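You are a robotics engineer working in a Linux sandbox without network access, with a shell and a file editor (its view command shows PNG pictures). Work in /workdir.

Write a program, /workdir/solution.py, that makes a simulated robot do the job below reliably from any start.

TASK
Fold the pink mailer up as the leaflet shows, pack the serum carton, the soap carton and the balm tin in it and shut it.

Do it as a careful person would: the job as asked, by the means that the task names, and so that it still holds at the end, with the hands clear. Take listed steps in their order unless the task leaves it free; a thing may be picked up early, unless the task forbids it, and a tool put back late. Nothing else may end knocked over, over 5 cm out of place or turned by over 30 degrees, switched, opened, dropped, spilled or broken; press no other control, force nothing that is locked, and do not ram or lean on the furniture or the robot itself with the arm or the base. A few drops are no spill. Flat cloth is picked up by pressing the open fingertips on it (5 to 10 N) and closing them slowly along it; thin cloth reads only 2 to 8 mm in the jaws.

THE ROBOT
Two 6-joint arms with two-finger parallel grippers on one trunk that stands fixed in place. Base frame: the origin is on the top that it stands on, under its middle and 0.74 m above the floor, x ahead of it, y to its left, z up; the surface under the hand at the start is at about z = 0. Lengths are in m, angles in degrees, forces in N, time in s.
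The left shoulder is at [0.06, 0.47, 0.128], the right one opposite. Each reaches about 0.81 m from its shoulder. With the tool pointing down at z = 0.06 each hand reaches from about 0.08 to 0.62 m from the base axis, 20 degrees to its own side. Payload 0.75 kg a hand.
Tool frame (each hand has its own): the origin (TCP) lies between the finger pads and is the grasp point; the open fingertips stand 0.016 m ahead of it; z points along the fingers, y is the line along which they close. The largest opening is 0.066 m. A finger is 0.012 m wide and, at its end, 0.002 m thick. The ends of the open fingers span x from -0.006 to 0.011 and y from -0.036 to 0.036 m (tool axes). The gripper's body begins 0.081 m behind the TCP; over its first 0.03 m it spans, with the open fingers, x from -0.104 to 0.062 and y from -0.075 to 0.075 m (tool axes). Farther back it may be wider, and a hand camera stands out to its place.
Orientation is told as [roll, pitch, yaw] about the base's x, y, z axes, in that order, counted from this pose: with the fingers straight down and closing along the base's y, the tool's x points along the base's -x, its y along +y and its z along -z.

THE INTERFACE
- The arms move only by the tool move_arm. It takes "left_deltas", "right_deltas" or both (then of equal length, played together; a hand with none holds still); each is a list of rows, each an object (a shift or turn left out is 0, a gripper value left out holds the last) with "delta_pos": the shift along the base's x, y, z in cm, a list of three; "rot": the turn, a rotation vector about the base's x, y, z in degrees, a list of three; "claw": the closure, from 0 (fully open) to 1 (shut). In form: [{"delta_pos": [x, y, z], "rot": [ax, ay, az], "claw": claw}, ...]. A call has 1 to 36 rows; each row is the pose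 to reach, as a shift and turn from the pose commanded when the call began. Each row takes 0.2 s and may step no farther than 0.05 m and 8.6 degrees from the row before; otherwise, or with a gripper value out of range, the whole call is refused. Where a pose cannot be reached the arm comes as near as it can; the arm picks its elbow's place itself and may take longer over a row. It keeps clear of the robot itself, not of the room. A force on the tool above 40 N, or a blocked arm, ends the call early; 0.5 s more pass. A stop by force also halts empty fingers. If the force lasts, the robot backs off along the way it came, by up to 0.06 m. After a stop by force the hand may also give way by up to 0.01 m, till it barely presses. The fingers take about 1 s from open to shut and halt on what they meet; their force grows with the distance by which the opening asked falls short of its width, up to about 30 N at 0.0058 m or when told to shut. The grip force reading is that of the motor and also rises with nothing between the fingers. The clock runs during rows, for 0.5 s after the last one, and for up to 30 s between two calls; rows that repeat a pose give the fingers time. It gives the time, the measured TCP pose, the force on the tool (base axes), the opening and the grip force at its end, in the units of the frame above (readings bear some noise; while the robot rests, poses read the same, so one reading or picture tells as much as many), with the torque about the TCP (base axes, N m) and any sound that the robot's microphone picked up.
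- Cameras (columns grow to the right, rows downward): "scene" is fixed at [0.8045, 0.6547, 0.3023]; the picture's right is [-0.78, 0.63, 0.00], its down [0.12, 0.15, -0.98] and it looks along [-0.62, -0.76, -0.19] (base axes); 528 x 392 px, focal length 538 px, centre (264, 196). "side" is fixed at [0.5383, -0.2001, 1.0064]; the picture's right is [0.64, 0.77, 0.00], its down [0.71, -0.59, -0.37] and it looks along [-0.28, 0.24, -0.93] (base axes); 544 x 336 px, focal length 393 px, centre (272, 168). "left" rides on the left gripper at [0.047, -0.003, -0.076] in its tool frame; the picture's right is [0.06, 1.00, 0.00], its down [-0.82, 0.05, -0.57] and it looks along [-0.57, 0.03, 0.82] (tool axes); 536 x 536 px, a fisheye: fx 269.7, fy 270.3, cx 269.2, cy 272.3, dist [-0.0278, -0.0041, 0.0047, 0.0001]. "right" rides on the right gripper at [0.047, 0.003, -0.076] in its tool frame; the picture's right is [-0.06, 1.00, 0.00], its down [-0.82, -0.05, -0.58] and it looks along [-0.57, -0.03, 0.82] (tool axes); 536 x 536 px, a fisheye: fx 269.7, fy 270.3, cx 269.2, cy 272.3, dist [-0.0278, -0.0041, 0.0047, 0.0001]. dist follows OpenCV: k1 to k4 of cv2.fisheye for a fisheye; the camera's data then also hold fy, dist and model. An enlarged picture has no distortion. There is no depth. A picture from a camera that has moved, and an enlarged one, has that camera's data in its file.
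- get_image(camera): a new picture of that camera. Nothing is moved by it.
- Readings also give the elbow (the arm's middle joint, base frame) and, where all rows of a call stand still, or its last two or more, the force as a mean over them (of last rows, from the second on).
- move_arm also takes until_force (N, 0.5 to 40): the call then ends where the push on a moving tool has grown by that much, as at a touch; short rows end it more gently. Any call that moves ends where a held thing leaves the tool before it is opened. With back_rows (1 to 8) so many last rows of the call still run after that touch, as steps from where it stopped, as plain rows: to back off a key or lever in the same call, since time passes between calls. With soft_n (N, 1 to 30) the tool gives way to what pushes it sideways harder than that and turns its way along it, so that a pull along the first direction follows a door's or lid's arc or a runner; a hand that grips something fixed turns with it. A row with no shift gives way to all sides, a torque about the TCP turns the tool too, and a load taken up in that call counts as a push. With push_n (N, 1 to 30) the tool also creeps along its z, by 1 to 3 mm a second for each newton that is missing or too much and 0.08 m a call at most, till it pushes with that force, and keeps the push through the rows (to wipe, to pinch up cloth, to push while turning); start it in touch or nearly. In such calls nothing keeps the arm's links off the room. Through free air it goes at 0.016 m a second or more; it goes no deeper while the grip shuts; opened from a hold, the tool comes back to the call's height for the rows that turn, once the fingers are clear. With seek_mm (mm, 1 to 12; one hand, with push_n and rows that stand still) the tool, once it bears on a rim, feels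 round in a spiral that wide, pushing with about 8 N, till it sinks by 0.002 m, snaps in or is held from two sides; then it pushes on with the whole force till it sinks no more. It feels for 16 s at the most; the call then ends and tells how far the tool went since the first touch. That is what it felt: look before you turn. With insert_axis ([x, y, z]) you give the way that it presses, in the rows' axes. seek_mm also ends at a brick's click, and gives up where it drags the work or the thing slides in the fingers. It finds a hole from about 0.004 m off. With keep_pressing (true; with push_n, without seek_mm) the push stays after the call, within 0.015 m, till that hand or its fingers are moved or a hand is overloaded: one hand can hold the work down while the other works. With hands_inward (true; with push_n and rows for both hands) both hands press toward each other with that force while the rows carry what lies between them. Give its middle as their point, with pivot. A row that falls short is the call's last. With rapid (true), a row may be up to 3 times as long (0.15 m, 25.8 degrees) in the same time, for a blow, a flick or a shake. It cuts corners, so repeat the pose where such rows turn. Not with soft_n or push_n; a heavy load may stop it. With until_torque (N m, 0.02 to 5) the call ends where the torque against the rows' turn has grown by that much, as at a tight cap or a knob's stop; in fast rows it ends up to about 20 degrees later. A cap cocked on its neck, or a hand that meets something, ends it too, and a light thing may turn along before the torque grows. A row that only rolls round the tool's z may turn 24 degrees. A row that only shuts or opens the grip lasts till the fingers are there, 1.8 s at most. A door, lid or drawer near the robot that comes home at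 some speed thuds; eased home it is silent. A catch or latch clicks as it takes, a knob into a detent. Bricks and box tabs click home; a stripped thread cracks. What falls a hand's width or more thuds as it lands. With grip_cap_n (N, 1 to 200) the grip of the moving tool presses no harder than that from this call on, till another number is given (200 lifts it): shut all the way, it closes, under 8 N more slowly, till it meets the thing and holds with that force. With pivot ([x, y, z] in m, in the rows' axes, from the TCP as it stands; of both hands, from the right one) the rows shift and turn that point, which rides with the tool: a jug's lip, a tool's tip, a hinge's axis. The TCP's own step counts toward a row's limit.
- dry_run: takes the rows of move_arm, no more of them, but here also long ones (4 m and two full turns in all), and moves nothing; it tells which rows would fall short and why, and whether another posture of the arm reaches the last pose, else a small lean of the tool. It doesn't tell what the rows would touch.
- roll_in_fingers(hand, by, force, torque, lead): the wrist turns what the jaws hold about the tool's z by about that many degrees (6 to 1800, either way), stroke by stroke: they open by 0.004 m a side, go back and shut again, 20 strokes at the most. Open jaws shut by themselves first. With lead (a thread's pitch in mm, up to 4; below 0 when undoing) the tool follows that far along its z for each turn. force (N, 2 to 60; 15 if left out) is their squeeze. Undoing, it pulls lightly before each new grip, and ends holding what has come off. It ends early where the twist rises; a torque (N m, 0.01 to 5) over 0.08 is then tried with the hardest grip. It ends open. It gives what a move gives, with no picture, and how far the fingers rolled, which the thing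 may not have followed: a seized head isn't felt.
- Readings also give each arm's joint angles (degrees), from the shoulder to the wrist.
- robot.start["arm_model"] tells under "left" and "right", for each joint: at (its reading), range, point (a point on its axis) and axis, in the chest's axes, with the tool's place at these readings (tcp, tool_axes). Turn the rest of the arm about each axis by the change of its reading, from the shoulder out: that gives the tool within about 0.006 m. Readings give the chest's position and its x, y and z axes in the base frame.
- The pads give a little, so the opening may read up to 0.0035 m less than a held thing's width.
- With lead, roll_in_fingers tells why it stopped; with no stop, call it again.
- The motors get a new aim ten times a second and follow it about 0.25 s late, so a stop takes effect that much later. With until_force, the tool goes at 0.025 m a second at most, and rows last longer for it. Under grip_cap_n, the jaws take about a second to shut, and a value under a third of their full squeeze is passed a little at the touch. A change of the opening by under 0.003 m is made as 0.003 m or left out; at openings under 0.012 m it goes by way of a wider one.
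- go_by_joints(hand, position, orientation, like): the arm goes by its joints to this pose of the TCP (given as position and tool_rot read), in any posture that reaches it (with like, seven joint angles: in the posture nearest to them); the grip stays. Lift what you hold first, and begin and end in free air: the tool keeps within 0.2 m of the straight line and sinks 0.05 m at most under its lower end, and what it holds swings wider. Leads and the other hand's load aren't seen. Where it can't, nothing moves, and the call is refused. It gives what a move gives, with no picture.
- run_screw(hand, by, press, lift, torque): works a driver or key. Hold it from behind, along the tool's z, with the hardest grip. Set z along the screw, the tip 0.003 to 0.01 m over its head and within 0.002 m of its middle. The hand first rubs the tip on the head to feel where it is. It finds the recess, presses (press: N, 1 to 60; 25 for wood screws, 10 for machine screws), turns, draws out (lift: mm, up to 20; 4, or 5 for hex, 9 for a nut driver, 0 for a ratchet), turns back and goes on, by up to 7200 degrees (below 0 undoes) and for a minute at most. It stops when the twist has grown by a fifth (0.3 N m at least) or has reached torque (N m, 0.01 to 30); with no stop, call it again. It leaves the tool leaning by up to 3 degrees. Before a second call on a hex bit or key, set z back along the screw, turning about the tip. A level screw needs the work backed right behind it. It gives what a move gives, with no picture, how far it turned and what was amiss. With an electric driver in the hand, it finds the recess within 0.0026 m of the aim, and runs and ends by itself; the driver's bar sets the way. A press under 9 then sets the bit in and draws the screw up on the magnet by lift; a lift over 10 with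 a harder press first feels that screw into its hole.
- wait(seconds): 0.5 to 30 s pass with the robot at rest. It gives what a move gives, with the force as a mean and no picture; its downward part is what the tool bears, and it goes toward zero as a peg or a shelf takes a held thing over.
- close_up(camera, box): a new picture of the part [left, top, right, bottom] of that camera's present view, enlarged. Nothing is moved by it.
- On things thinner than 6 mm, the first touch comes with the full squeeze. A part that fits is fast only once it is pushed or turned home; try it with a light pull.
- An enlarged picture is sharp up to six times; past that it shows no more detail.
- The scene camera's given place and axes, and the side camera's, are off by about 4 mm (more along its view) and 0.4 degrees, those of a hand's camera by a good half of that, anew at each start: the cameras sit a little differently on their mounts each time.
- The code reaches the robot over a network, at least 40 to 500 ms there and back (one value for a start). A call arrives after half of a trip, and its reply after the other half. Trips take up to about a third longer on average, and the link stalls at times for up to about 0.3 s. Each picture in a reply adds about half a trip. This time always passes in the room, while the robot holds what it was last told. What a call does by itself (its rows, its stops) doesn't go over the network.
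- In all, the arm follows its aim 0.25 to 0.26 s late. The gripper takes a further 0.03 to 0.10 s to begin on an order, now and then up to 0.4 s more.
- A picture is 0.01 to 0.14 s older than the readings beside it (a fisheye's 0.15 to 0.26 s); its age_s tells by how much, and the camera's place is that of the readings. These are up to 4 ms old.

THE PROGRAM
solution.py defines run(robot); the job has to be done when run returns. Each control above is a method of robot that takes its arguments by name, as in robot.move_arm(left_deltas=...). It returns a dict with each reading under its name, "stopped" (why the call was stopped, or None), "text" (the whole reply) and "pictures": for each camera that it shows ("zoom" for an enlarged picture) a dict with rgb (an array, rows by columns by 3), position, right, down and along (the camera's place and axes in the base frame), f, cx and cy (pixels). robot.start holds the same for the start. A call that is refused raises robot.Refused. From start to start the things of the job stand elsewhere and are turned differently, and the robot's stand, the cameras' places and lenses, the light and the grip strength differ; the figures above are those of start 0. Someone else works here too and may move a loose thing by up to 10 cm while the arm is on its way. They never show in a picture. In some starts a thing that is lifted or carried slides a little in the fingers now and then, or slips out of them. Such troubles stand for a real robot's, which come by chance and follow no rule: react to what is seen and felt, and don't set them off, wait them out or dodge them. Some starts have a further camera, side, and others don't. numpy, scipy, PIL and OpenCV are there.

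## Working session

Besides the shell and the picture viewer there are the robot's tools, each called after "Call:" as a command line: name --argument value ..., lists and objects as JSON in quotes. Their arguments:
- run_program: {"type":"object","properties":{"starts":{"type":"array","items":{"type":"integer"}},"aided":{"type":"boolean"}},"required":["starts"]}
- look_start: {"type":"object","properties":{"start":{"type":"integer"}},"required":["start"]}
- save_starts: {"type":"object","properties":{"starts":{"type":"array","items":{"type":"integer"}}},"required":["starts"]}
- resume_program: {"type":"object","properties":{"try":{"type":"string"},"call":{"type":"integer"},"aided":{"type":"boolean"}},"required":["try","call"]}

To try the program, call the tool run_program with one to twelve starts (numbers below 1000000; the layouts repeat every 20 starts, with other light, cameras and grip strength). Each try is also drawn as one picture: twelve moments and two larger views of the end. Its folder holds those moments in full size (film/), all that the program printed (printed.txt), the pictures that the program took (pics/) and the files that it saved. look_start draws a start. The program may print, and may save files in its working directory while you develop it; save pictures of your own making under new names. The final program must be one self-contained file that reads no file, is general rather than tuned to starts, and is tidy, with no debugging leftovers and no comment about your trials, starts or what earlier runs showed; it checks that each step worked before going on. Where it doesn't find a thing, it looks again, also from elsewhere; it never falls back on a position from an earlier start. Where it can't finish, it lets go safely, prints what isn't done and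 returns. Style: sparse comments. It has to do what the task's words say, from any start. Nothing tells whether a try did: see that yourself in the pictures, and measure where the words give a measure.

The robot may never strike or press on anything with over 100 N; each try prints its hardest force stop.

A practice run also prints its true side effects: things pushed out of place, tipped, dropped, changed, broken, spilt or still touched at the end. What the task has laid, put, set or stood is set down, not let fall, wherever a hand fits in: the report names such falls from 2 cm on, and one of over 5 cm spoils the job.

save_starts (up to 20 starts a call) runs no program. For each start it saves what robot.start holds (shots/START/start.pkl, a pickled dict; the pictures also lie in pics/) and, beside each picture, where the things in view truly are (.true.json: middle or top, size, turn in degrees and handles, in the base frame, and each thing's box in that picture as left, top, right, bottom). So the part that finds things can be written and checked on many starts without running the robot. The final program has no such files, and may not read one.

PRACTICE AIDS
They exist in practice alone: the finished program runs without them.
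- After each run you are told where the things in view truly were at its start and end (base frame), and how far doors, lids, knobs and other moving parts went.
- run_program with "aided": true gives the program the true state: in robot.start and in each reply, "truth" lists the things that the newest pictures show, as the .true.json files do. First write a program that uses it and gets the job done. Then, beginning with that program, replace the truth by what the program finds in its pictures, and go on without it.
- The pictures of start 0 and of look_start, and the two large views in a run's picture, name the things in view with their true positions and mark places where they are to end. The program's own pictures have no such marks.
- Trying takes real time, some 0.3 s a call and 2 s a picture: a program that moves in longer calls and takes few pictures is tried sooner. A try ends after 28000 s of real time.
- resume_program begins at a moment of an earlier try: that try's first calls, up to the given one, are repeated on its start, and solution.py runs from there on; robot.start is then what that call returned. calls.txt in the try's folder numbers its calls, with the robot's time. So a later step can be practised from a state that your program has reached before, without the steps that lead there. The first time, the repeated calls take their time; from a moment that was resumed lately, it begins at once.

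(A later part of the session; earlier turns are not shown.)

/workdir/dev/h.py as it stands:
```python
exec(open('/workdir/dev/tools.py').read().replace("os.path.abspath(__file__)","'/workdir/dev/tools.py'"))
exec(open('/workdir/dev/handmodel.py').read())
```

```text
truly, at the start (base frame, m): pink mailer middle [0.277, -0.128, 0.002], turned 93.0 degrees; serum carton middle [0.198, 0.23, 0.024], turned 88.0 degrees; pink mailer inside top [0.273, -0.128, 0.003], turned 93.0 degrees; soap carton middle [0.268, 0.228, 0.02], turned 81.0 degrees; balm tin middle [0.341, 0.213, 0.02], turned 85.0 degrees; pink mailer front wall middle [0.366, -0.122, 0.002], turned to 0.0 degrees (shut 90.0, open 0.0); pink mailer right front ear middle [0.358, -0.001, 0.002], turned to -0.0 degrees (shut 90.0, open 0.0); pink mailer right outer wall middle [0.27, 0.001, 0.002], turned to -0.0 degrees (shut 90.0, open 0.0); pink mailer left front ear middle [0.373, -0.243, 0.002], turned to -0.0 degrees (shut 90.0, open 0.0); order board middle [0.27, 0.224, 0.005], turned 85.0 degrees; pink mailer right wall top middle [0.268, 0.035, 0.002], turned to 0.0 degrees (shut 90.0, open 0.0); pink mailer back wall middle [0.188, -0.133, 0.002], turned to -0.0 degrees (shut 90.0, open 0.0); pink mailer left outer wall middle [0.285, -0.256, 0.002], turned to -0.0 degrees (shut 90.0, open 0.0); pink mailer right back ear middle [0.182, -0.012, 0.002], turned to 0.0 degrees (shut 90.0, open 0.0); pink mailer right inner wall middle [0.266, 0.068, 0.002], turned to 0.0 degrees (shut 90.0, open 0.0); pink mailer left wall top middle [0.287, -0.29, 0.002], turned to 0.0 degrees (shut 90.0, open 0.0)
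truly, at the end (base frame, m): pink mailer middle [0.28, -0.13, 0.002], turned 99.0 degrees; serum carton middle [0.198, 0.23, 0.024], turned 88.0 degrees; pink mailer inside top [0.276, -0.13, 0.003], turned 99.0 degrees; soap carton middle [0.268, 0.228, 0.02], turned 81.0 degrees; balm tin middle [0.341, 0.213, 0.02], turned 85.0 degrees; pink mailer right wall top middle [0.266, -0.036, 0.062], turned to 93.3 degrees (shut 90.0, open 0.0); pink mailer right outer wall middle [0.266, -0.032, 0.032], turned to 89.6 degrees (shut 90.0, open 0.0); pink mailer right inner wall middle [0.267, -0.039, 0.032], turned to 87.2 degrees (shut 90.0, open 0.0); pink mailer right front ear middle [0.299, -0.031, 0.031], turned to 89.5 degrees (shut 90.0, open 0.0); pink mailer right back ear middle [0.233, -0.041, 0.031], turned to 89.5 degrees (shut 90.0, open 0.0); pink mailer right lid wing middle [0.203, -0.031, 0.121], turned to -1.2 degrees (shut 90.0, open 0.0); pink mailer front wall middle [0.339, -0.121, 0.032], turned to 89.4 degrees (shut 90.0, open 0.0); pink mailer back wall middle [0.222, -0.139, 0.032], turned to 89.2 degrees (shut 90.0, open 0.0); pink mailer left lid wing middle [0.236, -0.247, 0.121], turned to 0.2 degrees (shut 90.0, open 0.0); pink mailer left wall top middle [0.295, -0.224, 0.062], turned to 94.9 degrees (shut 90.0, open 0.0); pink mailer lid middle [0.22, -0.139, 0.12], turned to -0.7 degrees (shut 90.0, open 0.0)
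truly, parts that move: pink mailer front wall turns from 90 (shut) to 0 (open) degrees: 0 at the start, 0 to 161.3 on the way, 89.4 at the end; pink mailer right front ear turns from 90 (shut) to 0 (open) degrees: -0 at the start, -78.9 to 172 on the way, 89.5 at the end; pink mailer right outer wall turns from 90 (shut) to 0 (open) degrees: -0 at the start, -0.1 to 94.3 on the way, 89.6 at the end; pink mailer left front ear turns from 90 (shut) to 0 (open) degrees: -0 at the start, -78.9 to 172 on the way, 89.5 at the end; pink mailer right wall top turns from 90 (shut) to 0 (open) degrees: 0 at the start, -0.1 to 95.5 on the way, 93.3 at the end; pink mailer back wall turns from 90 (shut) to 0 (open) degrees: -0 at the start, -0 to 92.3 on the way, 89.2 at the end; pink mailer left outer wall turns from 90 (shut) to 0 (open) degrees: -0 at the start, -0.1 to 91 on the way, 89.6 at the end; pink mailer right back ear turns from 90 (shut) to 0 (open) degrees: 0 at the start, 0 to 172 on the way, 89.5 at the end
calibrated [7, 8] [ 269.2 -128.     3.2] 0.96 0.95
DONE lock_side_right

start 146: the program ran to its end; ended at 603 s after 337 calls; force stops 0; side effects: mailer right side is still touched; mailer right inner is still touched; picture: runs/081_start146/film.png
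truly, at the start (base frame, m): pink mailer middle [0.29, -0.096, 0.002], turned 80.0 degrees; serum carton middle [0.2, 0.242, 0.024], turned 76.0 degrees; pink mailer inside top [0.287, -0.095, 0.003], turned 80.0 degrees; soap carton middle [0.268, 0.225, 0.02], turned 69.0 degrees; balm tin middle [0.336, 0.196, 0.02], turned 73.0 degrees; pink mailer right front ear middle [0.399, 0.007, 0.002], turned to -0.0 degrees (shut 90.0, open 0.0); pink mailer right outer wall middle [0.314, 0.031, 0.002], turned to -0.0 degrees (shut 90.0, open 0.0); pink mailer front wall middle [0.378, -0.112, 0.002], turned to 0.0 degrees (shut 90.0, open 0.0); pink mailer right wall top middle [0.32, 0.064, 0.002], turned to 0.0 degrees (shut 90.0, open 0.0); pink mailer right inner wall middle [0.326, 0.097, 0.002], turned to 0.0 degrees (shut 90.0, open 0.0); pink mailer right back ear middle [0.226, 0.039, 0.002], turned to 0.0 degrees (shut 90.0, open 0.0); pink mailer back wall middle [0.202, -0.08, 0.002], turned to -0.0 degrees (shut 90.0, open 0.0); order board middle [0.269, 0.221, 0.005], turned 73.0 degrees; pink mailer left front ear middle [0.355, -0.231, 0.002], turned to -0.0 degrees (shut 90.0, open 0.0); pink mailer left outer wall middle [0.267, -0.223, 0.002], turned to -0.0 degrees (shut 90.0, open 0.0); pink mailer right lid wing middle [0.135, 0.044, 0.002], turned to 0.0 degrees (shut 90.0, open 0.0)
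truly, at the end (base frame, m): pink mailer middle [0.282, -0.124, 0.002], turned 94.0 degrees; serum carton middle [0.2, 0.242, 0.024], turned 76.0 degrees; pink mailer inside top [0.278, -0.125, 0.003], turned 94.0 degrees; soap carton middle [0.268, 0.225, 0.02], turned 69.0 degrees; balm tin middle [0.336, 0.196, 0.02], turned 73.0 degrees; pink mailer right inner wall middle [0.275, -0.033, 0.033], turned to 93.2 degrees (shut 90.0, open 0.0); pink mailer right outer wall middle [0.275, -0.026, 0.032], turned to 90.0 degrees (shut 90.0, open 0.0); pink mailer right wall top middle [0.275, -0.03, 0.063], turned to 87.3 degrees (shut 90.0, open 0.0); pink mailer right front ear middle [0.308, -0.027, 0.031], turned to 89.6 degrees (shut 90.0, open 0.0); pink mailer right back ear middle [0.242, -0.032, 0.031], turned to 89.6 degrees (shut 90.0, open 0.0); pink mailer right lid wing middle [0.213, -0.019, 0.121], turned to -1.2 degrees (shut 90.0, open 0.0); pink mailer front wall middle [0.341, -0.12, 0.032], turned to 89.0 degrees (shut 90.0, open 0.0); pink mailer back wall middle [0.222, -0.128, 0.032], turned to 88.9 degrees (shut 90.0, open 0.0); pink mailer left lid wing middle [0.228, -0.238, 0.121], turned to 0.2 degrees (shut 90.0, open 0.0); pink mailer left wall top middle [0.288, -0.219, 0.062], turned to 94.9 degrees (shut 90.0, open 0.0); pink mailer lid middle [0.22, -0.128, 0.12], turned to 0.1 degrees (shut 90.0, open 0.0)
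truly, parts that move: pink mailer right front ear turns from 90 (shut) to 0 (open) degrees: -0 at the start, -78.7 to 172 on the way, 89.6 at the end; pink mailer right outer wall turns from 90 (shut) to 0 (open) degrees: -0 at the start, -0.1 to 94.3 on the way, 90 at the end; pink mailer front wall turns from 90 (shut) to 0 (open) degrees: 0 at the start, 0 to 161.2 on the way, 89 at the end; pink mailer right wall top turns from 90 (shut) to 0 (open) degrees: 0 at the start, 0 to 91.4 on the way, 87.3 at the end; pink mailer right inner wall turns from 90 (shut) to 0 (open) degrees: 0 at the start, 0 to 106.4 on the way, 93.2 at the end; pink mailer right back ear turns from 90 (shut) to 0 (open) degrees: 0 at the start, 0 to 172 on the way, 89.6 at the end; pink mailer back wall turns from 90 (shut) to 0 (open) degrees: -0 at the start, -0 to 92.3 on the way, 88.9 at the end; pink mailer left front ear turns from 90 (shut) to 0 (open) degrees: -0 at the start, -78.7 to 172 on the way, 89.5 at the end
calibrated [7, 7] [287.6 -97.9 -11.3] 0.74 0.96
DONE lock_side_right

start 149: the program ran to its end; ended at 765 s after 341 calls; force stops 0; side effects: mailer right side is still touched; mailer right inner is still touched; picture: runs/081_start149/film.png
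truly, at the start (base frame, m): pink mailer middle [0.249, -0.12, 0.002], turned 103.0 degrees; serum carton middle [0.197, 0.23, 0.024], turned 92.0 degrees; pink mailer inside top [0.245, -0.12, 0.003], turned 103.0 degrees; soap carton middle [0.267, 0.233, 0.02], turned 85.0 degrees; balm tin middle [0.341, 0.223, 0.02], turned 89.0 degrees; order board middle [0.269, 0.229, 0.005], turned 89.0 degrees; pink mailer front wall middle [0.336, -0.099, 0.002], turned to 0.0 degrees (shut 90.0, open 0.0); pink mailer right front ear middle [0.308, 0.018, 0.002], turned to -0.0 degrees (shut 90.0, open 0.0); pink mailer right outer wall middle [0.22, 0.006, 0.002], turned to -0.0 degrees (shut 90.0, open 0.0); pink mailer right wall top middle [0.213, 0.039, 0.002], turned to 0.0 degrees (shut 90.0, open 0.0); pink mailer back wall middle [0.162, -0.14, 0.002], turned to -0.0 degrees (shut 90.0, open 0.0); pink mailer right inner wall middle [0.205, 0.072, 0.002], turned to 0.0 degrees (shut 90.0, open 0.0); pink mailer right back ear middle [0.136, -0.021, 0.002], turned to 0.0 degrees (shut 90.0, open 0.0); pink mailer left front ear middle [0.362, -0.218, 0.002], turned to -0.0 degrees (shut 90.0, open 0.0); pink mailer left outer wall middle [0.278, -0.245, 0.002], turned to -0.0 degrees (shut 90.0, open 0.0); pink mailer left back ear middle [0.19, -0.257, 0.002], turned to 0.0 degrees (shut 90.0, open 0.0)
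truly, at the end (base frame, m): pink mailer middle [0.276, -0.126, 0.002], turned 95.0 degrees; serum carton middle [0.197, 0.23, 0.024], turned 92.0 degrees; pink mailer inside top [0.272, -0.126, 0.003], turned 95.0 degrees; soap carton middle [0.267, 0.233, 0.02], turned 85.0 degrees; balm tin middle [0.341, 0.223, 0.02], turned 89.0 degrees; pink mailer right inner wall middle [0.268, -0.035, 0.033], turned to 92.0 degrees (shut 90.0, open 0.0); pink mailer right outer wall middle [0.268, -0.028, 0.032], turned to 90.1 degrees (shut 90.0, open 0.0); pink mailer right wall top middle [0.268, -0.032, 0.063], turned to 88.5 degrees (shut 90.0, open 0.0); pink mailer right front ear middle [0.301, -0.028, 0.031], turned to 89.6 degrees (shut 90.0, open 0.0); pink mailer right back ear middle [0.235, -0.034, 0.031], turned to 89.6 degrees (shut 90.0, open 0.0); pink mailer right lid wing middle [0.205, -0.023, 0.121], turned to -1.2 degrees (shut 90.0, open 0.0); pink mailer front wall middle [0.336, -0.121, 0.032], turned to 89.4 degrees (shut 90.0, open 0.0); pink mailer back wall middle [0.217, -0.131, 0.032], turned to 89.0 degrees (shut 90.0, open 0.0); pink mailer left lid wing middle [0.225, -0.241, 0.121], turned to 0.2 degrees (shut 90.0, open 0.0); pink mailer left wall top middle [0.285, -0.221, 0.062], turned to 93.8 degrees (shut 90.0, open 0.0); pink mailer lid middle [0.215, -0.132, 0.12], turned to -0.3 degrees (shut 90.0, open 0.0)
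truly, parts that move: pink mailer front wall turns from 90 (shut) to 0 (open) degrees: 0 at the start, 0 to 161.3 on the way, 89.4 at the end; pink mailer right front ear turns from 90 (shut) to 0 (open) degrees: -0 at the start, -78.8 to 172 on the way, 89.6 at the end; pink mailer right outer wall turns from 90 (shut) to 0 (open) degrees: -0 at the start, -0.1 to 94.4 on the way, 90.1 at the end; pink mailer right wall top turns from 90 (shut) to 0 (open) degrees: 0 at the start, 0 to 94.2 on the way, 88.5 at the end; pink mailer back wall turns from 90 (shut) to 0 (open) degrees: -0 at the start, -0 to 92.3 on the way, 89 at the end; pink mailer right inner wall turns from 90 (shut) to 0 (open) degrees: 0 at the start, 0 to 109.7 on the way, 92 at the end; pink mailer right back ear turns from 90 (shut) to 0 (open) degrees: 0 at the start, 0 to 172 on the way, 89.6 at the end; pink mailer left front ear turns from 90 (shut) to 0 (open) degrees: -0 at the start, -78.8 to 172 on the way, 89.5 at the end
calibrated [7, 8] [ 246.8 -119.4   13. ] 0.71 0.91
DONE lock_side_right

start 152: the program ran to its end; ended at 651 s after 359 calls; force stops 0; side effects: mailer right side is still touched; mailer right inner is still touched; picture: runs/081_start152/film.png
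truly, at the start (base frame, m): pink mailer middle [0.264, -0.121, 0.002], turned 105.0 degrees; serum carton middle [0.19, 0.219, 0.024], turned 109.0 degrees; pink mailer inside top [0.26, -0.122, 0.003], turned 105.0 degrees; soap carton middle [0.256, 0.242, 0.02], turned 102.0 degrees; balm tin middle [0.33, 0.255, 0.02], turned 106.0 degrees; pink mailer front wall middle [0.35, -0.098, 0.002], turned to 0.0 degrees (shut 90.0, open 0.0); order board middle [0.259, 0.239, 0.005], turned 106.0 degrees; pink mailer right front ear middle [0.317, 0.019, 0.002], turned to -0.0 degrees (shut 90.0, open 0.0); pink mailer right outer wall middle [0.23, 0.003, 0.002], turned to -0.0 degrees (shut 90.0, open 0.0); pink mailer left front ear middle [0.38, -0.215, 0.002], turned to -0.0 degrees (shut 90.0, open 0.0); pink mailer right wall top middle [0.221, 0.036, 0.002], turned to 0.0 degrees (shut 90.0, open 0.0); pink mailer left outer wall middle [0.297, -0.246, 0.002], turned to -0.0 degrees (shut 90.0, open 0.0); pink mailer back wall middle [0.177, -0.145, 0.002], turned to -0.0 degrees (shut 90.0, open 0.0); pink mailer right inner wall middle [0.212, 0.068, 0.002], turned to 0.0 degrees (shut 90.0, open 0.0); pink mailer right back ear middle [0.147, -0.027, 0.002], turned to 0.0 degrees (shut 90.0, open 0.0); pink mailer left wall top middle [0.306, -0.278, 0.002], turned to 0.0 degrees (shut 90.0, open 0.0)
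truly, at the end (base frame, m): pink mailer middle [0.272, -0.131, 0.002], turned 96.0 degrees; serum carton middle [0.19, 0.219, 0.024], turned 109.0 degrees; pink mailer inside top [0.268, -0.131, 0.003], turned 96.0 degrees; soap carton middle [0.256, 0.242, 0.02], turned 102.0 degrees; balm tin middle [0.33, 0.255, 0.02], turned 106.0 degrees; pink mailer right inner wall middle [0.263, -0.04, 0.033], turned to 92.9 degrees (shut 90.0, open 0.0); pink mailer right outer wall middle [0.262, -0.033, 0.032], turned to 90.3 degrees (shut 90.0, open 0.0); pink mailer right wall top middle [0.262, -0.037, 0.063], turned to 87.5 degrees (shut 90.0, open 0.0); pink mailer right front ear middle [0.296, -0.033, 0.031], turned to 89.8 degrees (shut 90.0, open 0.0); pink mailer right back ear middle [0.229, -0.04, 0.031], turned to 89.8 degrees (shut 90.0, open 0.0); pink mailer front wall middle [0.331, -0.125, 0.032], turned to 89.0 degrees (shut 90.0, open 0.0); pink mailer right lid wing middle [0.199, -0.028, 0.121], turned to -1.2 degrees (shut 90.0, open 0.0); pink mailer back wall middle [0.213, -0.137, 0.032], turned to 88.8 degrees (shut 90.0, open 0.0); pink mailer left lid wing middle [0.222, -0.246, 0.121], turned to 0.2 degrees (shut 90.0, open 0.0); pink mailer left wall top middle [0.281, -0.225, 0.062], turned to 94.9 degrees (shut 90.0, open 0.0); pink mailer lid middle [0.211, -0.137, 0.12], turned to -0.2 degrees (shut 90.0, open 0.0)
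truly, parts that move: pink mailer front wall turns from 90 (shut) to 0 (open) degrees: 0 at the start, 0 to 161.3 on the way, 89 at the end; pink mailer right front ear turns from 90 (shut) to 0 (open) degrees: -0 at the start, -78.9 to 172 on the way, 89.8 at the end; pink mailer right outer wall turns from 90 (shut) to 0 (open) degrees: -0 at the start, -0.1 to 94.2 on the way, 90.3 at the end; pink mailer left front ear turns from 90 (shut) to 0 (open) degrees: -0 at the start, -78.9 to 172 on the way, 89.5 at the end; pink mailer right wall top turns from 90 (shut) to 0 (open) degrees: 0 at the start, -0.2 to 93.9 on the way, 87.5 at the end; pink mailer left outer wall turns from 90 (shut) to 0 (open) degrees: -0 at the start, -0 to 91 on the way, 89.6 at the end; pink mailer back wall turns from 90 (shut) to 0 (open) degrees: -0 at the start, -0 to 92.3 on the way, 88.8 at the end; pink mailer right inner wall turns from 90 (shut) to 0 (open) degrees: 0 at the start, 0 to 109.3 on the way, 92.9 at the end
calibrated [7, 8] [ 266.4 -121.2   15.4] 0.66 1.0
DONE lock_side_right

start 155: the program ran to its end; ended at 679 s after 352 calls; force stops 0; side effects: mailer right side is still touched; mailer right inner is still touched; picture: runs/081_start155/film.png
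truly, at the start (base frame, m): pink mailer middle [0.273, -0.128, 0.002], turned 82.0 degrees; serum carton middle [0.196, 0.228, 0.024], turned 103.0 degrees; pink mailer inside top [0.269, -0.128, 0.003], turned 82.0 degrees; soap carton middle [0.264, 0.243, 0.02], turned 96.0 degrees; balm tin middle [0.339, 0.247, 0.02], turned 100.0 degrees; pink mailer right outer wall middle [0.292, -0.001, 0.002], turned to -0.0 degrees (shut 90.0, open 0.0); order board middle [0.267, 0.239, 0.005], turned 100.0 degrees; pink mailer right wall top middle [0.296, 0.033, 0.002], turned to 0.0 degrees (shut 90.0, open 0.0); pink mailer right back ear middle [0.203, 0.004, 0.002], turned to 0.0 degrees (shut 90.0, open 0.0); pink mailer right front ear middle [0.378, -0.021, 0.002], turned to -0.0 degrees (shut 90.0, open 0.0); pink mailer back wall middle [0.184, -0.116, 0.002], turned to -0.0 degrees (shut 90.0, open 0.0); pink mailer right inner wall middle [0.301, 0.066, 0.002], turned to 0.0 degrees (shut 90.0, open 0.0); pink mailer front wall middle [0.361, -0.141, 0.002], turned to 0.0 degrees (shut 90.0, open 0.0); pink mailer right lid wing middle [0.112, 0.005, 0.002], turned to 0.0 degrees (shut 90.0, open 0.0); pink mailer lid middle [0.098, -0.103, 0.002], turned to -0.0 degrees (shut 90.0, open 0.0); pink mailer left outer wall middle [0.255, -0.256, 0.002], turned to -0.0 degrees (shut 90.0, open 0.0)
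truly, at the end (base frame, m): pink mailer middle [0.279, -0.134, 0.002], turned 91.0 degrees; serum carton middle [0.196, 0.228, 0.024], turned 103.0 degrees; pink mailer inside top [0.275, -0.135, 0.003], turned 91.0 degrees; soap carton middle [0.264, 0.243, 0.02], turned 96.0 degrees; balm tin middle [0.339, 0.247, 0.02], turned 100.0 degrees; pink mailer right inner wall middle [0.277, -0.043, 0.033], turned to 94.3 degrees (shut 90.0, open 0.0); pink mailer right outer wall middle [0.277, -0.036, 0.032], turned to 89.6 degrees (shut 90.0, open 0.0); pink mailer right wall top middle [0.277, -0.039, 0.063], turned to 86.1 degrees (shut 90.0, open 0.0); pink mailer right front ear middle [0.31, -0.039, 0.031], turned to 89.5 degrees (shut 90.0, open 0.0); pink mailer right back ear middle [0.244, -0.04, 0.031], turned to 89.5 degrees (shut 90.0, open 0.0); pink mailer right lid wing middle [0.215, -0.027, 0.121], turned to -0.6 degrees (shut 90.0, open 0.0); pink mailer front wall middle [0.338, -0.133, 0.032], turned to 89.8 degrees (shut 90.0, open 0.0); pink mailer back wall middle [0.22, -0.136, 0.032], turned to 89.2 degrees (shut 90.0, open 0.0); pink mailer left lid wing middle [0.221, -0.246, 0.121], turned to 0.2 degrees (shut 90.0, open 0.0); pink mailer left wall top middle [0.282, -0.23, 0.062], turned to 94.9 degrees (shut 90.0, open 0.0); pink mailer lid middle [0.218, -0.136, 0.12], turned to -0.3 degrees (shut 90.0, open 0.0)
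truly, parts that move: pink mailer right outer wall turns from 90 (shut) to 0 (open) degrees: -0 at the start, -0.1 to 94.3 on the way, 89.6 at the end; pink mailer right wall top turns from 90 (shut) to 0 (open) degrees: 0 at the start, 0 to 94.7 on the way, 86.1 at the end; pink mailer right back ear turns from 90 (shut) to 0 (open) degrees: 0 at the start, 0 to 172 on the way, 89.5 at the end; pink mailer right front ear turns from 90 (shut) to 0 (open) degrees: -0 at the start, -78.8 to 172 on the way, 89.5 at the end; pink mailer back wall turns from 90 (shut) to 0 (open) degrees: -0 at the start, -0 to 91.8 on the way, 89.2 at the end; pink mailer right inner wall turns from 90 (shut) to 0 (open) degrees: 0 at the start, 0 to 109.7 on the way, 94.3 at the end; pink mailer front wall turns from 90 (shut) to 0 (open) degrees: 0 at the start, 0 to 161.2 on the way, 89.8 at the end; pink mailer right lid wing turns from 90 (shut) to 0 (open) degrees: 0 at the start, -0.7 to 0.2 on the way, -0.6 at the end
calibrated [7, 7] [ 276.6 -125.4   -7.7] 0.9 0.94
DONE lock_side_right

start 157: the program ran to its end; ended at 662 s after 360 calls; force stops 0; side effects: mailer right side is still touched; mailer right inner is still touched; picture: runs/081_start157/film.png
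truly, at the start (base frame, m): pink mailer middle [0.279, -0.105, 0.002], turned 71.0 degrees; serum carton middle [0.207, 0.229, 0.024], turned 97.0 degrees; pink mailer inside top [0.276, -0.103, 0.003], turned 71.0 degrees; soap carton middle [0.277, 0.238, 0.02], turned 90.0 degrees; balm tin middle [0.351, 0.235, 0.02], turned 94.0 degrees; pink mailer right outer wall middle [0.322, 0.017, 0.002], turned to -0.0 degrees (shut 90.0, open 0.0); pink mailer right front ear middle [0.403, -0.019, 0.002], turned to -0.0 degrees (shut 90.0, open 0.0); pink mailer right wall top middle [0.333, 0.049, 0.002], turned to 0.0 degrees (shut 90.0, open 0.0); order board middle [0.279, 0.234, 0.005], turned 94.0 degrees; pink mailer right inner wall middle [0.344, 0.08, 0.002], turned to 0.0 degrees (shut 90.0, open 0.0); pink mailer front wall middle [0.364, -0.134, 0.002], turned to 0.0 degrees (shut 90.0, open 0.0); pink mailer right back ear middle [0.236, 0.039, 0.002], turned to 0.0 degrees (shut 90.0, open 0.0); pink mailer back wall middle [0.195, -0.075, 0.002], turned to -0.0 degrees (shut 90.0, open 0.0); pink mailer right lid wing middle [0.147, 0.058, 0.002], turned to 0.0 degrees (shut 90.0, open 0.0); pink mailer left front ear middle [0.323, -0.248, 0.002], turned to -0.0 degrees (shut 90.0, open 0.0); pink mailer lid middle [0.112, -0.046, 0.002], turned to -0.0 degrees (shut 90.0, open 0.0)
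truly, at the end (base frame, m): pink mailer middle [0.271, -0.134, 0.002], turned 93.0 degrees; serum carton middle [0.207, 0.229, 0.024], turned 97.0 degrees; pink mailer inside top [0.267, -0.134, 0.003], turned 93.0 degrees; soap carton middle [0.277, 0.238, 0.02], turned 90.0 degrees; balm tin middle [0.351, 0.235, 0.02], turned 94.0 degrees; pink mailer right inner wall middle [0.266, -0.042, 0.033], turned to 95.4 degrees (shut 90.0, open 0.0); pink mailer right outer wall middle [0.266, -0.035, 0.032], turned to 89.6 degrees (shut 90.0, open 0.0); pink mailer right wall top middle [0.266, -0.039, 0.063], turned to 85.0 degrees (shut 90.0, open 0.0); pink mailer right front ear middle [0.299, -0.037, 0.031], turned to 89.5 degrees (shut 90.0, open 0.0); pink mailer right back ear middle [0.233, -0.04, 0.031], turned to 89.5 degrees (shut 90.0, open 0.0); pink mailer right lid wing middle [0.205, -0.027, 0.121], turned to 0.1 degrees (shut 90.0, open 0.0); pink mailer front wall middle [0.33, -0.131, 0.032], turned to 89.4 degrees (shut 90.0, open 0.0); pink mailer left lid wing middle [0.215, -0.246, 0.121], turned to 0.2 degrees (shut 90.0, open 0.0); pink mailer back wall middle [0.211, -0.137, 0.032], turned to 89.2 degrees (shut 90.0, open 0.0); pink mailer left wall top middle [0.275, -0.229, 0.062], turned to 94.8 degrees (shut 90.0, open 0.0); pink mailer lid middle [0.21, -0.137, 0.12], turned to -0.1 degrees (shut 90.0, open 0.0)
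truly, parts that move: pink mailer right outer wall turns from 90 (shut) to 0 (open) degrees: -0 at the start, -0.1 to 93.8 on the way, 89.6 at the end; pink mailer right front ear turns from 90 (shut) to 0 (open) degrees: -0 at the start, -78.7 to 172 on the way, 89.5 at the end; pink mailer right wall top turns from 90 (shut) to 0 (open) degrees: 0 at the start, -0.2 to 93.4 on the way, 85 at the end; pink mailer right inner wall turns from 90 (shut) to 0 (open) degrees: 0 at the start, 0 to 107.9 on the way, 95.4 at the end; pink mailer front wall turns from 90 (shut) to 0 (open) degrees: 0 at the start, 0 to 161.2 on the way, 89.4 at the end; pink mailer right back ear turns from 90 (shut) to 0 (open) degrees: 0 at the start, 0 to 172 on the way, 89.5 at the end; pink mailer back wall turns from 90 (shut) to 0 (open) degrees: -0 at the start, -0 to 92.3 on the way, 89.2 at the end; pink mailer right lid wing turns from 90 (shut) to 0 (open) degrees: 0 at the start, 0 to 0.2 on the way, 0.1 at the end
calibrated [7, 7] [283.4 -99.8 -18.4] 1.25 0.99
DONE lock_side_right

start 158: the program ran to its end; ended at 675 s after 355 calls; force stops 0; side effects: mailer right side is still touched; mailer right inner is still touched; picture: runs/081_start158/film.png
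truly, at the start (base frame, m): pink mailer middle [0.272, -0.11, 0.002], turned 119.0 degrees; serum carton middle [0.202, 0.211, 0.024], turned 95.0 degrees; pink mailer inside top [0.268, -0.112, 0.003], turned 119.0 degrees; soap carton middle [0.271, 0.217, 0.02], turned 88.0 degrees; balm tin middle [0.346, 0.211, 0.02], turned 92.0 degrees; pink mailer front wall middle [0.35, -0.067, 0.002], turned to 0.0 degrees (shut 90.0, open 0.0); pink mailer right front ear middle [0.291, 0.039, 0.002], turned to -0.0 degrees (shut 90.0, open 0.0); order board middle [0.274, 0.213, 0.005], turned 92.0 degrees; pink mailer left front ear middle [0.408, -0.173, 0.002], turned to -0.0 degrees (shut 90.0, open 0.0); pink mailer right outer wall middle [0.21, 0.003, 0.002], turned to -0.0 degrees (shut 90.0, open 0.0); pink mailer right wall top middle [0.193, 0.033, 0.002], turned to 0.0 degrees (shut 90.0, open 0.0); pink mailer left outer wall middle [0.334, -0.223, 0.002], turned to -0.0 degrees (shut 90.0, open 0.0); pink mailer back wall middle [0.193, -0.153, 0.002], turned to -0.0 degrees (shut 90.0, open 0.0); pink mailer right inner wall middle [0.177, 0.062, 0.002], turned to 0.0 degrees (shut 90.0, open 0.0); pink mailer left wall top middle [0.351, -0.253, 0.002], turned to 0.0 degrees (shut 90.0, open 0.0); pink mailer right back ear middle [0.136, -0.046, 0.002], turned to 0.0 degrees (shut 90.0, open 0.0)
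truly, at the end (base frame, m): pink mailer middle [0.275, -0.135, 0.002], turned 95.0 degrees; serum carton middle [0.202, 0.211, 0.024], turned 95.0 degrees; pink mailer inside top [0.271, -0.136, 0.003], turned 95.0 degrees; soap carton middle [0.271, 0.217, 0.02], turned 88.0 degrees; balm tin middle [0.346, 0.211, 0.02], turned 92.0 degrees; pink mailer right wall top middle [0.267, -0.04, 0.062], turned to 92.9 degrees (shut 90.0, open 0.0); pink mailer right outer wall middle [0.267, -0.037, 0.032], turned to 89.6 degrees (shut 90.0, open 0.0); pink mailer right inner wall middle [0.268, -0.044, 0.032], turned to 87.6 degrees (shut 90.0, open 0.0); pink mailer right front ear middle [0.3, -0.038, 0.031], turned to 89.5 degrees (shut 90.0, open 0.0); pink mailer right back ear middle [0.234, -0.043, 0.031], turned to 89.5 degrees (shut 90.0, open 0.0); pink mailer right lid wing middle [0.205, -0.031, 0.121], turned to -1.2 degrees (shut 90.0, open 0.0); pink mailer front wall middle [0.334, -0.13, 0.032], turned to 89.4 degrees (shut 90.0, open 0.0); pink mailer back wall middle [0.216, -0.14, 0.032], turned to 89.3 degrees (shut 90.0, open 0.0); pink mailer left lid wing middle [0.224, -0.249, 0.121], turned to 0.2 degrees (shut 90.0, open 0.0); pink mailer lid middle [0.215, -0.14, 0.12], turned to -0.5 degrees (shut 90.0, open 0.0); pink mailer left wall top middle [0.283, -0.23, 0.062], turned to 94.9 degrees (shut 90.0, open 0.0)
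truly, parts that move: pink mailer front wall turns from 90 (shut) to 0 (open) degrees: 0 at the start, 0 to 161.1 on the way, 89.4 at the end; pink mailer right front ear turns from 90 (shut) to 0 (open) degrees: -0 at the start, -78.4 to 172 on the way, 89.5 at the end; pink mailer left front ear turns from 90 (shut) to 0 (open) degrees: -0 at the start, -78.4 to 172 on the way, 89.5 at the end; pink mailer right outer wall turns from 90 (shut) to 0 (open) degrees: -0 at the start, -0.1 to 94.4 on the way, 89.6 at the end; pink mailer right wall top turns from 90 (shut) to 0 (open) degrees: 0 at the start, 0 to 95.3 on the way, 92.9 at the end; pink mailer left outer wall turns from 90 (shut) to 0 (open) degrees: -0 at the start, -0.1 to 91 on the way, 89.6 at the end; pink mailer back wall turns from 90 (shut) to 0 (open) degrees: -0 at the start, -0 to 92.3 on the way, 89.3 at the end; pink mailer right inner wall turns from 90 (shut) to 0 (open) degrees: 0 at the start, 0 to 109.8 on the way, 87.6 at the end
calibrated [7, 7] [ 271.5 -109.6   28.8] 0.8 0.96
DONE lock_side_right
```

```bash
cd /workdir && python3 dev/story.py 081_start121 081_start138 081_start140 081_start143 | grep -E "=====|side" | cut -c1-330
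```

```text
===== 081_start121 gauge [-2.7 -2.8  0.1]
lift_side_left         241 255 f0.97 ou+ -0/? to+ 17/? in+ 11/30 
crease_side_left       255 274 f0.97 ou+ 53/54 to+ 38/32 in+ 25/32 LETGO
close_side_left        274 291 f0.91 back 91/90 | 309 f0.92 ou+ 90/? to+ 85/72 in+ 95/? 
lock_side_left         309 327 f0.97 ou+ 89/? to+ 84/? in+ 95/? 322:CLICK2(seat_side)
lift_side_right        346 359 f0.95 ou- -1/? to- 12/? in- 8/? 
crease_side_right      359 377 f0.88 ou- 40/? to- 43/50 in- 29/19 
close_side_right       377 395 f0.93 ou- 90/? to- 86/79 in- 95/? 
lock_side_right        395 404 f0.96 ou- 90/? to- 85/95 in- 95/? 399:CLICK2(seat_side)
===== 081_start138 gauge [ 0.6  1.4 -0. ]
lift_side_left         207 221 f0.96 ou+ -1/? to+ 17/? in+ 12/29 
crease_side_left       221 239 f0.88 ou+ 40/? to+ 44/48 in+ 30/22 
close_side_left        239 255 f0.75 back 92/91 | 275 f0.78 e[-1.   3.3 -0.1] ou+ 91/? to+ 85/80 in+ 95/? 262:STOP(close_side/roll_side,in row 7 (left hand): the held thing ) 264:CLICK2(leave_side)
lock_side_left         275 294 f0.91 ou+ 90/? to+ 83/? in+ 94/? 
lift_side_right        313 325 f0.93 ou- -1/? to- 13/? in- 9/? 
crease_side_right      325 343 f0.89 ou- 40/? to- 46/50 in- 31/25 
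close_side_right       343 361 f0.90 ou- 90/? to- 85/78 in- 95/? 
lock_side_right        361 372 f0.90 ou- 90/? to- 85/94 in- 95/? 367:CLICK2(seat_side)
===== 081_start140 gauge [-4.1  0.5  0. ]
lift_side_left         178 192 f0.96 ou+ -0/? to+ 17/? in+ 12/30 
crease_side_left       192 209 f0.88 ou+ 39/? to+ 45/46 in+ 30/25 
close_side_left        209 228 f0.76 e[ 0.5 -3.3  0.1] back 93/91 | 248 f0.81 ou+ 59/54 to+ 50/15 in+ 34/82 | 260 f0.74 | 262 f0.78 floor 1/? back 44/? lid -13/? | 279 f0.77 back 93/90 | 310 f0.28 ou+ 19/54 to+ 11/14 in+ 7/81 | 314 f0.16 ou+ 32/54 to+ 6/14 in+ 4/81 | 318 f0.23 e[-3.8  0.1  3. ] ou+ 35/54 to+ 48/14 in+ 32/81 | 32
===== 081_start143 gauge [ 0.3 -3.5 -0.3]
lift_side_left         240 253 f0.87 ou+ 1/? to+ 17/? in+ 12/31 
crease_side_left       253 271 f0.84 ou+ 41/? to+ 44/46 in+ 29/24 
close_side_left        271 288 f0.81 back 92/91 | 306 f0.89 ou+ 90/? to+ 85/74 in+ 95/? 
lock_side_left         306 324 f0.96 ou+ 89/? to+ 84/? in+ 95/? 319:CLICK2(seat_side)
lift_side_right        345 359 f0.97 ou- -1/? to- 13/? in- 9/? 
crease_side_right      359 377 f0.95 ou- 39/? to- 47/48 in- 32/28 
close_side_right       377 395 f0.96 ou- 89/? to- 84/76 in- 94/? 
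lock_side_right        395 406 f0.96 ou- 89/? to- 84/95 in- 94/? 401:CLICK2(seat_side)
```

```bash
cd /workdir && python3 dev/story.py 081_start141 081_start144 081_start146 081_start149 081_start152 081_start155 081_start157 081_start158 | grep -E "=====|(crease|close|lock)_side" | cut -c1-230
```

```text
===== 081_start141 gauge [-2.8 -2.8  0. ]
crease_side_left       239 257 f0.91 ou+ 42/? to+ 42/48 in+ 27/20 
close_side_left        257 272 f0.84 back 91/90 | 290 f0.82 ou+ 89/? to+ 84/77 in+ 94/? 
lock_side_left         290 308 f0.95 ou+ 87/? to+ 84/? in+ 95/? 303:CLICK2(seat_side)
crease_side_right      343 359 f0.86 ou- 41/? to- 44/49 in- 29/24 
close_side_right       359 377 f0.88 ou- 89/? to- 85/79 in- 95/? 
lock_side_right        377 388 f0.89 ou- 89/? to- 85/95 in- 95/? 383:CLICK2(seat_side)
===== 081_start144 gauge [-7.8 -0.4 -0.2]
crease_side_left       192 210 f0.94 ou+ 42/? to+ 41/48 in+ 27/19 
close_side_left        210 229 f0.91 back 92/92 | 249 f0.90 ou+ 89/? to+ 85/80 in+ 95/? 236:STOP(close_side/roll_side,in row 7 (left hand): the held thing )
lock_side_left         249 266 f0.97 ou+ 89/? to+ 84/? in+ 95/? 251:CLICK2(leave_back_ear)
crease_side_right      300 318 f0.90 ou- 40/? to- 45/51 in- 30/22 
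close_side_right       318 336 f0.95 ou- 90/? to- 85/77 in- 95/? 
lock_side_right        336 347 f0.93 ou- 90/? to- 85/95 in- 95/? 342:CLICK2(seat_side)
===== 081_start146 gauge [-2.6 -1.9 -0.9]
crease_side_left       183 199 f0.89 ou+ 41/? to+ 44/48 in+ 28/23 
close_side_left        199 216 f0.91 back 92/91 | 236 f0.95 ou+ 89/? to+ 85/76 in+ 95/? 223:STOP(close_side/roll_side,in row 7 (left hand): the held thing )
lock_side_left         236 254 f0.98 ou+ 88/? to+ 84/? in+ 95/? 249:CLICK2(seat_side)
crease_side_right      288 306 f0.91 ou- 39/? to- 47/49 in- 31/26 
close_side_right       306 326 f0.96 ou- 90/? to- 85/76 in- 95/? 313:STOP(close_side/roll_side,in row 7 (right hand): the held thing)
lock_side_right        326 337 f0.94 ou- 90/? to- 85/95 in- 95/? 332:CLICK2(seat_side)
===== 081_start149 gauge [-2.4  0.2  0. ]
crease_side_left       189 207 f0.92 ou+ 42/? to+ 43/48 in+ 29/23 
close_side_left        207 226 f0.84 back 92/91 | 244 f0.88 ou+ 89/? to+ 85/77 in+ 95/? 
lock_side_left         244 262 f0.96 ou+ 89/? to+ 84/? in+ 95/? 257:CLICK2(seat_side)
crease_side_right      297 315 f0.89 ou- 39/? to- 47/49 in- 30/24 
close_side_right       315 333 f0.94 ou- 90/? to- 86/77 in- 95/? 
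lock_side_right        333 341 f0.97 ou- 90/? to- 86/94 in- 95/? 336:CLICK2(seat_side)
===== 081_start152 gauge [ 2.8 -0.   0.3]
crease_side_left       192 210 f0.93 ou+ 41/? to+ 43/48 in+ 28/21 
close_side_left        210 227 f0.93 back 92/91 | 245 f0.84 ou+ 89/? to+ 85/76 in+ 95/? 
lock_side_left         245 263 f0.93 ou+ 89/? to+ 84/? in+ 95/? 258:CLICK2(seat_side)
crease_side_right      312 330 f0.86 ou- 40/? to- 43/50 in- 28/18 
close_side_right       330 348 f0.89 ou- 89/? to- 85/78 in- 95/? 
lock_side_right        348 359 f0.90 ou- 89/? to- 85/95 in- 95/? 354:CLICK2(seat_side)
===== 081_start155 gauge [3.4 3.  0.5]
crease_side_left       203 221 f0.95 ou+ 41/? to+ 43/48 in+ 29/22 
close_side_left        221 238 f0.80 back 91/90 | 256 f0.86 ou+ 89/? to+ 85/77 in+ 95/? 
lock_side_left         256 274 f0.98 ou+ 89/? to+ 84/? in+ 94/? 269:CLICK2(seat_side)
crease_side_right      308 326 f0.92 ou- 40/? to- 44/49 in- 29/22 
close_side_right       326 344 f0.92 ou- 89/? to- 84/79 in- 94/? 
lock_side_right        344 352 f0.92 ou- 89/? to- 84/95 in- 94/? 347:CLICK2(seat_side)
===== 081_start157 gauge [4.  4.8 0.9]
crease_side_left       208 226 f0.92 ou+ 41/? to+ 42/48 in+ 28/22 
close_side_left        226 244 f0.79 back 92/91 | 262 f0.81 ou+ 89/? to+ 85/76 in+ 95/? 
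lock_side_left         262 280 f0.98 ou+ 88/? to+ 84/? in+ 95/? 275:CLICK2(seat_side)
crease_side_right      315 332 f0.90 ou- 40/? to- 48/49 in- 31/22 
close_side_right       332 352 f0.97 ou- 90/? to- 86/82 in- 95/? 339:CLICK2(roll_side) 339:STOP(close_side/roll_side,in row 7 (right hand): the held thing)
lock_side_right        352 360 f0.98 ou- 90/? to- 85/95 in- 95/? 
===== 081_start158 gauge [-0.3  0.2 -0.1]
crease_side_left       203 221 f0.93 ou+ 42/? to+ 41/48 in+ 27/19 
close_side_left        221 239 f0.95 back 92/91 | 257 f0.96 ou+ 90/? to+ 85/80 in+ 95/? 251:CLICK2(leave_side)
lock_side_left         257 273 f0.93 ou+ 91/? to+ 84/? in+ 95/? 
crease_side_right      308 326 f0.93 ou- 40/? to- 48/50 in- 32/28 
close_side_right       326 344 f0.96 ou- 90/? to- 86/81 in- 95/? 337:CLICK2(limit_grip)
lock_side_right        344 355 f0.95 ou- 90/? to- 86/95 in- 95/? 
```

```bash
cd /workdir && ./tr "'081_start140',193,262,('left',)" | cut -c1-220
```

```text
193 crease_side/raise_side/_dropping:1738 |L [11 213 82] d[2.9 -1.5 0.1] F[1 -3 -1] P[0 0 0] w40.0
194 crease_side/raise_side:1064 |L [10 213 20] d[2. -1.7 -1.5] F[1 -1 2] P[0 0 0] w40.0
195 crease_side/raise_side/along_side:933 |L [7 56 107] d[-1. -0.8 -1.2] F[-1 3 2] P[0 -2 -2] w65.5 in+=61 to+=10 ou+=76
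196 crease_side/raise_side/along_side:933 |L [8 152 71] d[0. -0.2 -0.4] F[0 -1 -1] P[0 0 0] w65.5 in+=31 to+=1 ou+=34
197 crease_side/raise_side/leave_raised:1070 |L [10 204 141] d[1.6 1.2 -0.1] F[2 -1 0] P[0 0 0] w65.5
198 crease_side/crease_top/_dropping:1738 |L [17 184 49] d[3.3 2.6 0.1] F[0 0 1] P[0 0 0] w0.0
199 crease_side/crease_top:1086 |L [15 158 39] d[1.4 1.5 0. ] F[0 2 1] P[0 0 0] w0.0 in+=36 ou+=39
200 crease_side/crease_top/settle:285 |L [14 156 39] d[-0. -0.5 -0.3] F[-1 3 1] P[0 0 0] w0.0
201 crease_side/crease_top/through:933 |L [13 99 69] d[-0.5 -0.1 -1.5] F[-1 6 2] P[0 -3 -1] w0.0 to+=4 in+=31 ou+=92 frea+=107
202 crease_side/crease_top/through:933 |L [13 87 68] d[-1. -5.4 0.8] F[1 6 18] P[0 -10 -17] w0.0 to+=34 in+=36 ou+=97 frea+=157 front=82
203 crease_side/crease_top/through:933 |L [13 87 64] d[-0.8 -4.5 0. ] F[1 1 24] P[0 -4 -22] w0.0 to+=85 in+=3 ou+=94 frea+=151
204 crease_side/crease_top/through:933 |L [13 152 42] d[-0.6 -1.2 2. ] F[1 1 2] P[0 0 0] w0.0 to+=73 in+=29 ou+=31 frea+=94
205 crease_side/crease_top/leave_raised:1070 |L [13 201 110] d[-0.6 -1.9 -0.4] F[1 -1 0] P[0 0 0] w0.0 in+=25 to+=46 ou+=42
206 crease_side/see/rise:927 |L [14 202 134] d[0.3 -1.3 -0.8] F[0 1 -2] P[0 0 0] w0.0
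207 crease_side/see/_dropping:1738 |L [26 164 160] d[1.4 -1. 0. ] F[-1 2 -1] P[0 0 0] w65.5
209    see [ 271.9 -130.4    5.3] 
210 close_side/hold_back_wall/see/rise:927
211 close_side/hold_back_wall/see/_dropping:1738
213    see [ 270.9 -131.1    5.3] 
214 ide/hold_back_wall/raise_back_wall/_dropping:1738
215 close_side/hold_back_wall/raise_back_wall:1027
216 e_side/hold_back_wall/raise_back_wall/settle:285
217 e_side/hold_back_wall/raise_back_wall/settle:285
218 e_side/hold_back_wall/raise_back_wall/settle:285
219 close_side/hold_back_wall/raise_back_wall:1029 M[-0. 4.9 -0.4] baea-=89
220 close_side/hold_back_wall/raise_back_wall:1030 M[-7. 4.6 2.5] baea-=88 back=92
221 close_side/hold_back_wall/raise_back_wall:1037 M[-7. 4.6 2.5]
222 close_side/hold_back_wall/raise_back_wall:1037 M[-10.4 2.3 3.8]
223 close_side/hold_back_wall/raise_back_wall:1037 M[-11.7 0.8 4.5]
224 close_side/hold_back_wall/raise_back_wall:1037 M[-11.7 0.8 4.5]
225 close_side/hold_back_wall/raise_back_wall:1037 M[-11.8 0.8 4.3]
226 close_side/hold_back_wall/raise_back_wall:1037 M[-11.8 0.8 4.3] front=84
228    see [ 258.7 -128.6    9.7] 
229 close_side/roll_side/_dropping:1738 |L [9 172 53] d[1.1 -0.6 1.7] F[0 0 1] P[0 0 0] w49.0 M[-0. 3.4 -0.1] frea-=-43
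230 close_side/roll_side:1107 |L [11 117 55] d[2.6 -1.3 3.8] F[1 2 1] P[0 -1 1] w49.0 M[-0. 3.7 -0.1] to+=59 ou+=70 in+=30
231 close_side/roll_side:1108 |L [9 82 69] d[1.1 -1. 1.4] F[0 5 1] P[0 -3 0] w49.2 M[6.6 0. -3.4] to+=46 baea-=90 in+=25 ou+=90
232 close_side/roll_side:1109 |L [14 76 62] d[5.6 0.2 6. ] F[0 13 5] P[0 -2 0] w58.2 M[15.3 -15.1 -3.6] to+=60 in+=33 baea-=98 ou+=75 ou-=2 back=90
233 close_side/roll_side/along_side:933 |L [11 73 56] d[2.9 -8.4 21.2] F[0 0 16] P[0 3 -3] w40.5 M[13.6 -12. -2.1] to+=57 in+=57 baea-=92 ou+=81 frea+=126 wi+=87
234 close_side/roll_side:1111 |L [11 72 55] d[3.1 -8.6 40.5] F[0 8 37] P[0 0 -3] w39.1 M[13.6 -12. -2.1] to+=49 in+=66 ou+=83
235 close_side/roll_side:1112 |L [11 80 54] d[2.8 -15. 41. ] F[0 -2 28] P[0 0 -5] w23.0 M[12.6 -8. -2.1] to+=-15 in+=139 baea-=89 ou+=87 baea+=89 frea+=103 wi+=76
236 close_side/leave_side:1116 |L [10 85 43] d[2.3 -10. 29.8] F[-1 3 -1] P[0 0 -15] w10.3 M[12.3 -5.6 -1.9] to+=43 in+=128 ou+=90 frea+=90 wi+=47 STOP stopped in row 2 (left hand): the force on the tool passed i
237 let_go/release/leave_back_ear:1040 M[14. -9.6 -1.2] to+=53 in+=124 baea-=88
238 let_go/release/leave_back_ear:1041 M[14.6 -10.6 -1. ] to+=56
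239 let_go/limit_grip:268 |L [10 84 44] d[0. -1.1 1.6] F[-1 0 -2] P[0 0 0] w8.0 M[14.6 -11.3 -0.9] in+=122
240 let_go:1633 |L [11 81 52] d[0.8 -3.3 7.3] F[0 -2 0] P[0 0 0] w24.4 M[14.6 -4.6 -1. ] to+=27 in+=105 ou+=89 front=91
241 let_go:1634 |L [10 85 150] d[0.6 -4.1 9.5] F[0 5 -2] P[0 0 0] w23.9 M[18. -20.8 -1.9] in+=82 to+=15 baea+=83 ou+=54 back=45
242 let_go/limit_grip:268 M[18. -20.8 -1.9]
243 let_go:1633 M[18. -20.8 -1.9]
244 let_go:1634 M[18. -20.9 -1.9]
245 see/_dropping/jump:204 M[18. -20.9 -1.9]
246 see/_dropping:1738 M[18. -21. -1.9]
248    see [ 277.2 -152.9    7.9] 
249 square/pin/land/_dropping:1738 lid=-11
250 square/pin/land:938
251 square/pin/land/settle:285
252 square/pin/land/settle:285
253 square/pin/land:940
254 square/pin:949
255 square/drag:958 M[4.1 18. 0.1] back=42 ou-=0 ou+=52
256 square/drag:960 M[2.1 -4.5 0.4]
257 square/see/rise:927 M[1.9 -4.5 0.3]
258 square/see/_dropping:1738 M[1.7 -4.3 0.1]
260    see [ 280.7 -132.3    8.3] 
262    see [ 280.7 -132.3    8.3] 
```

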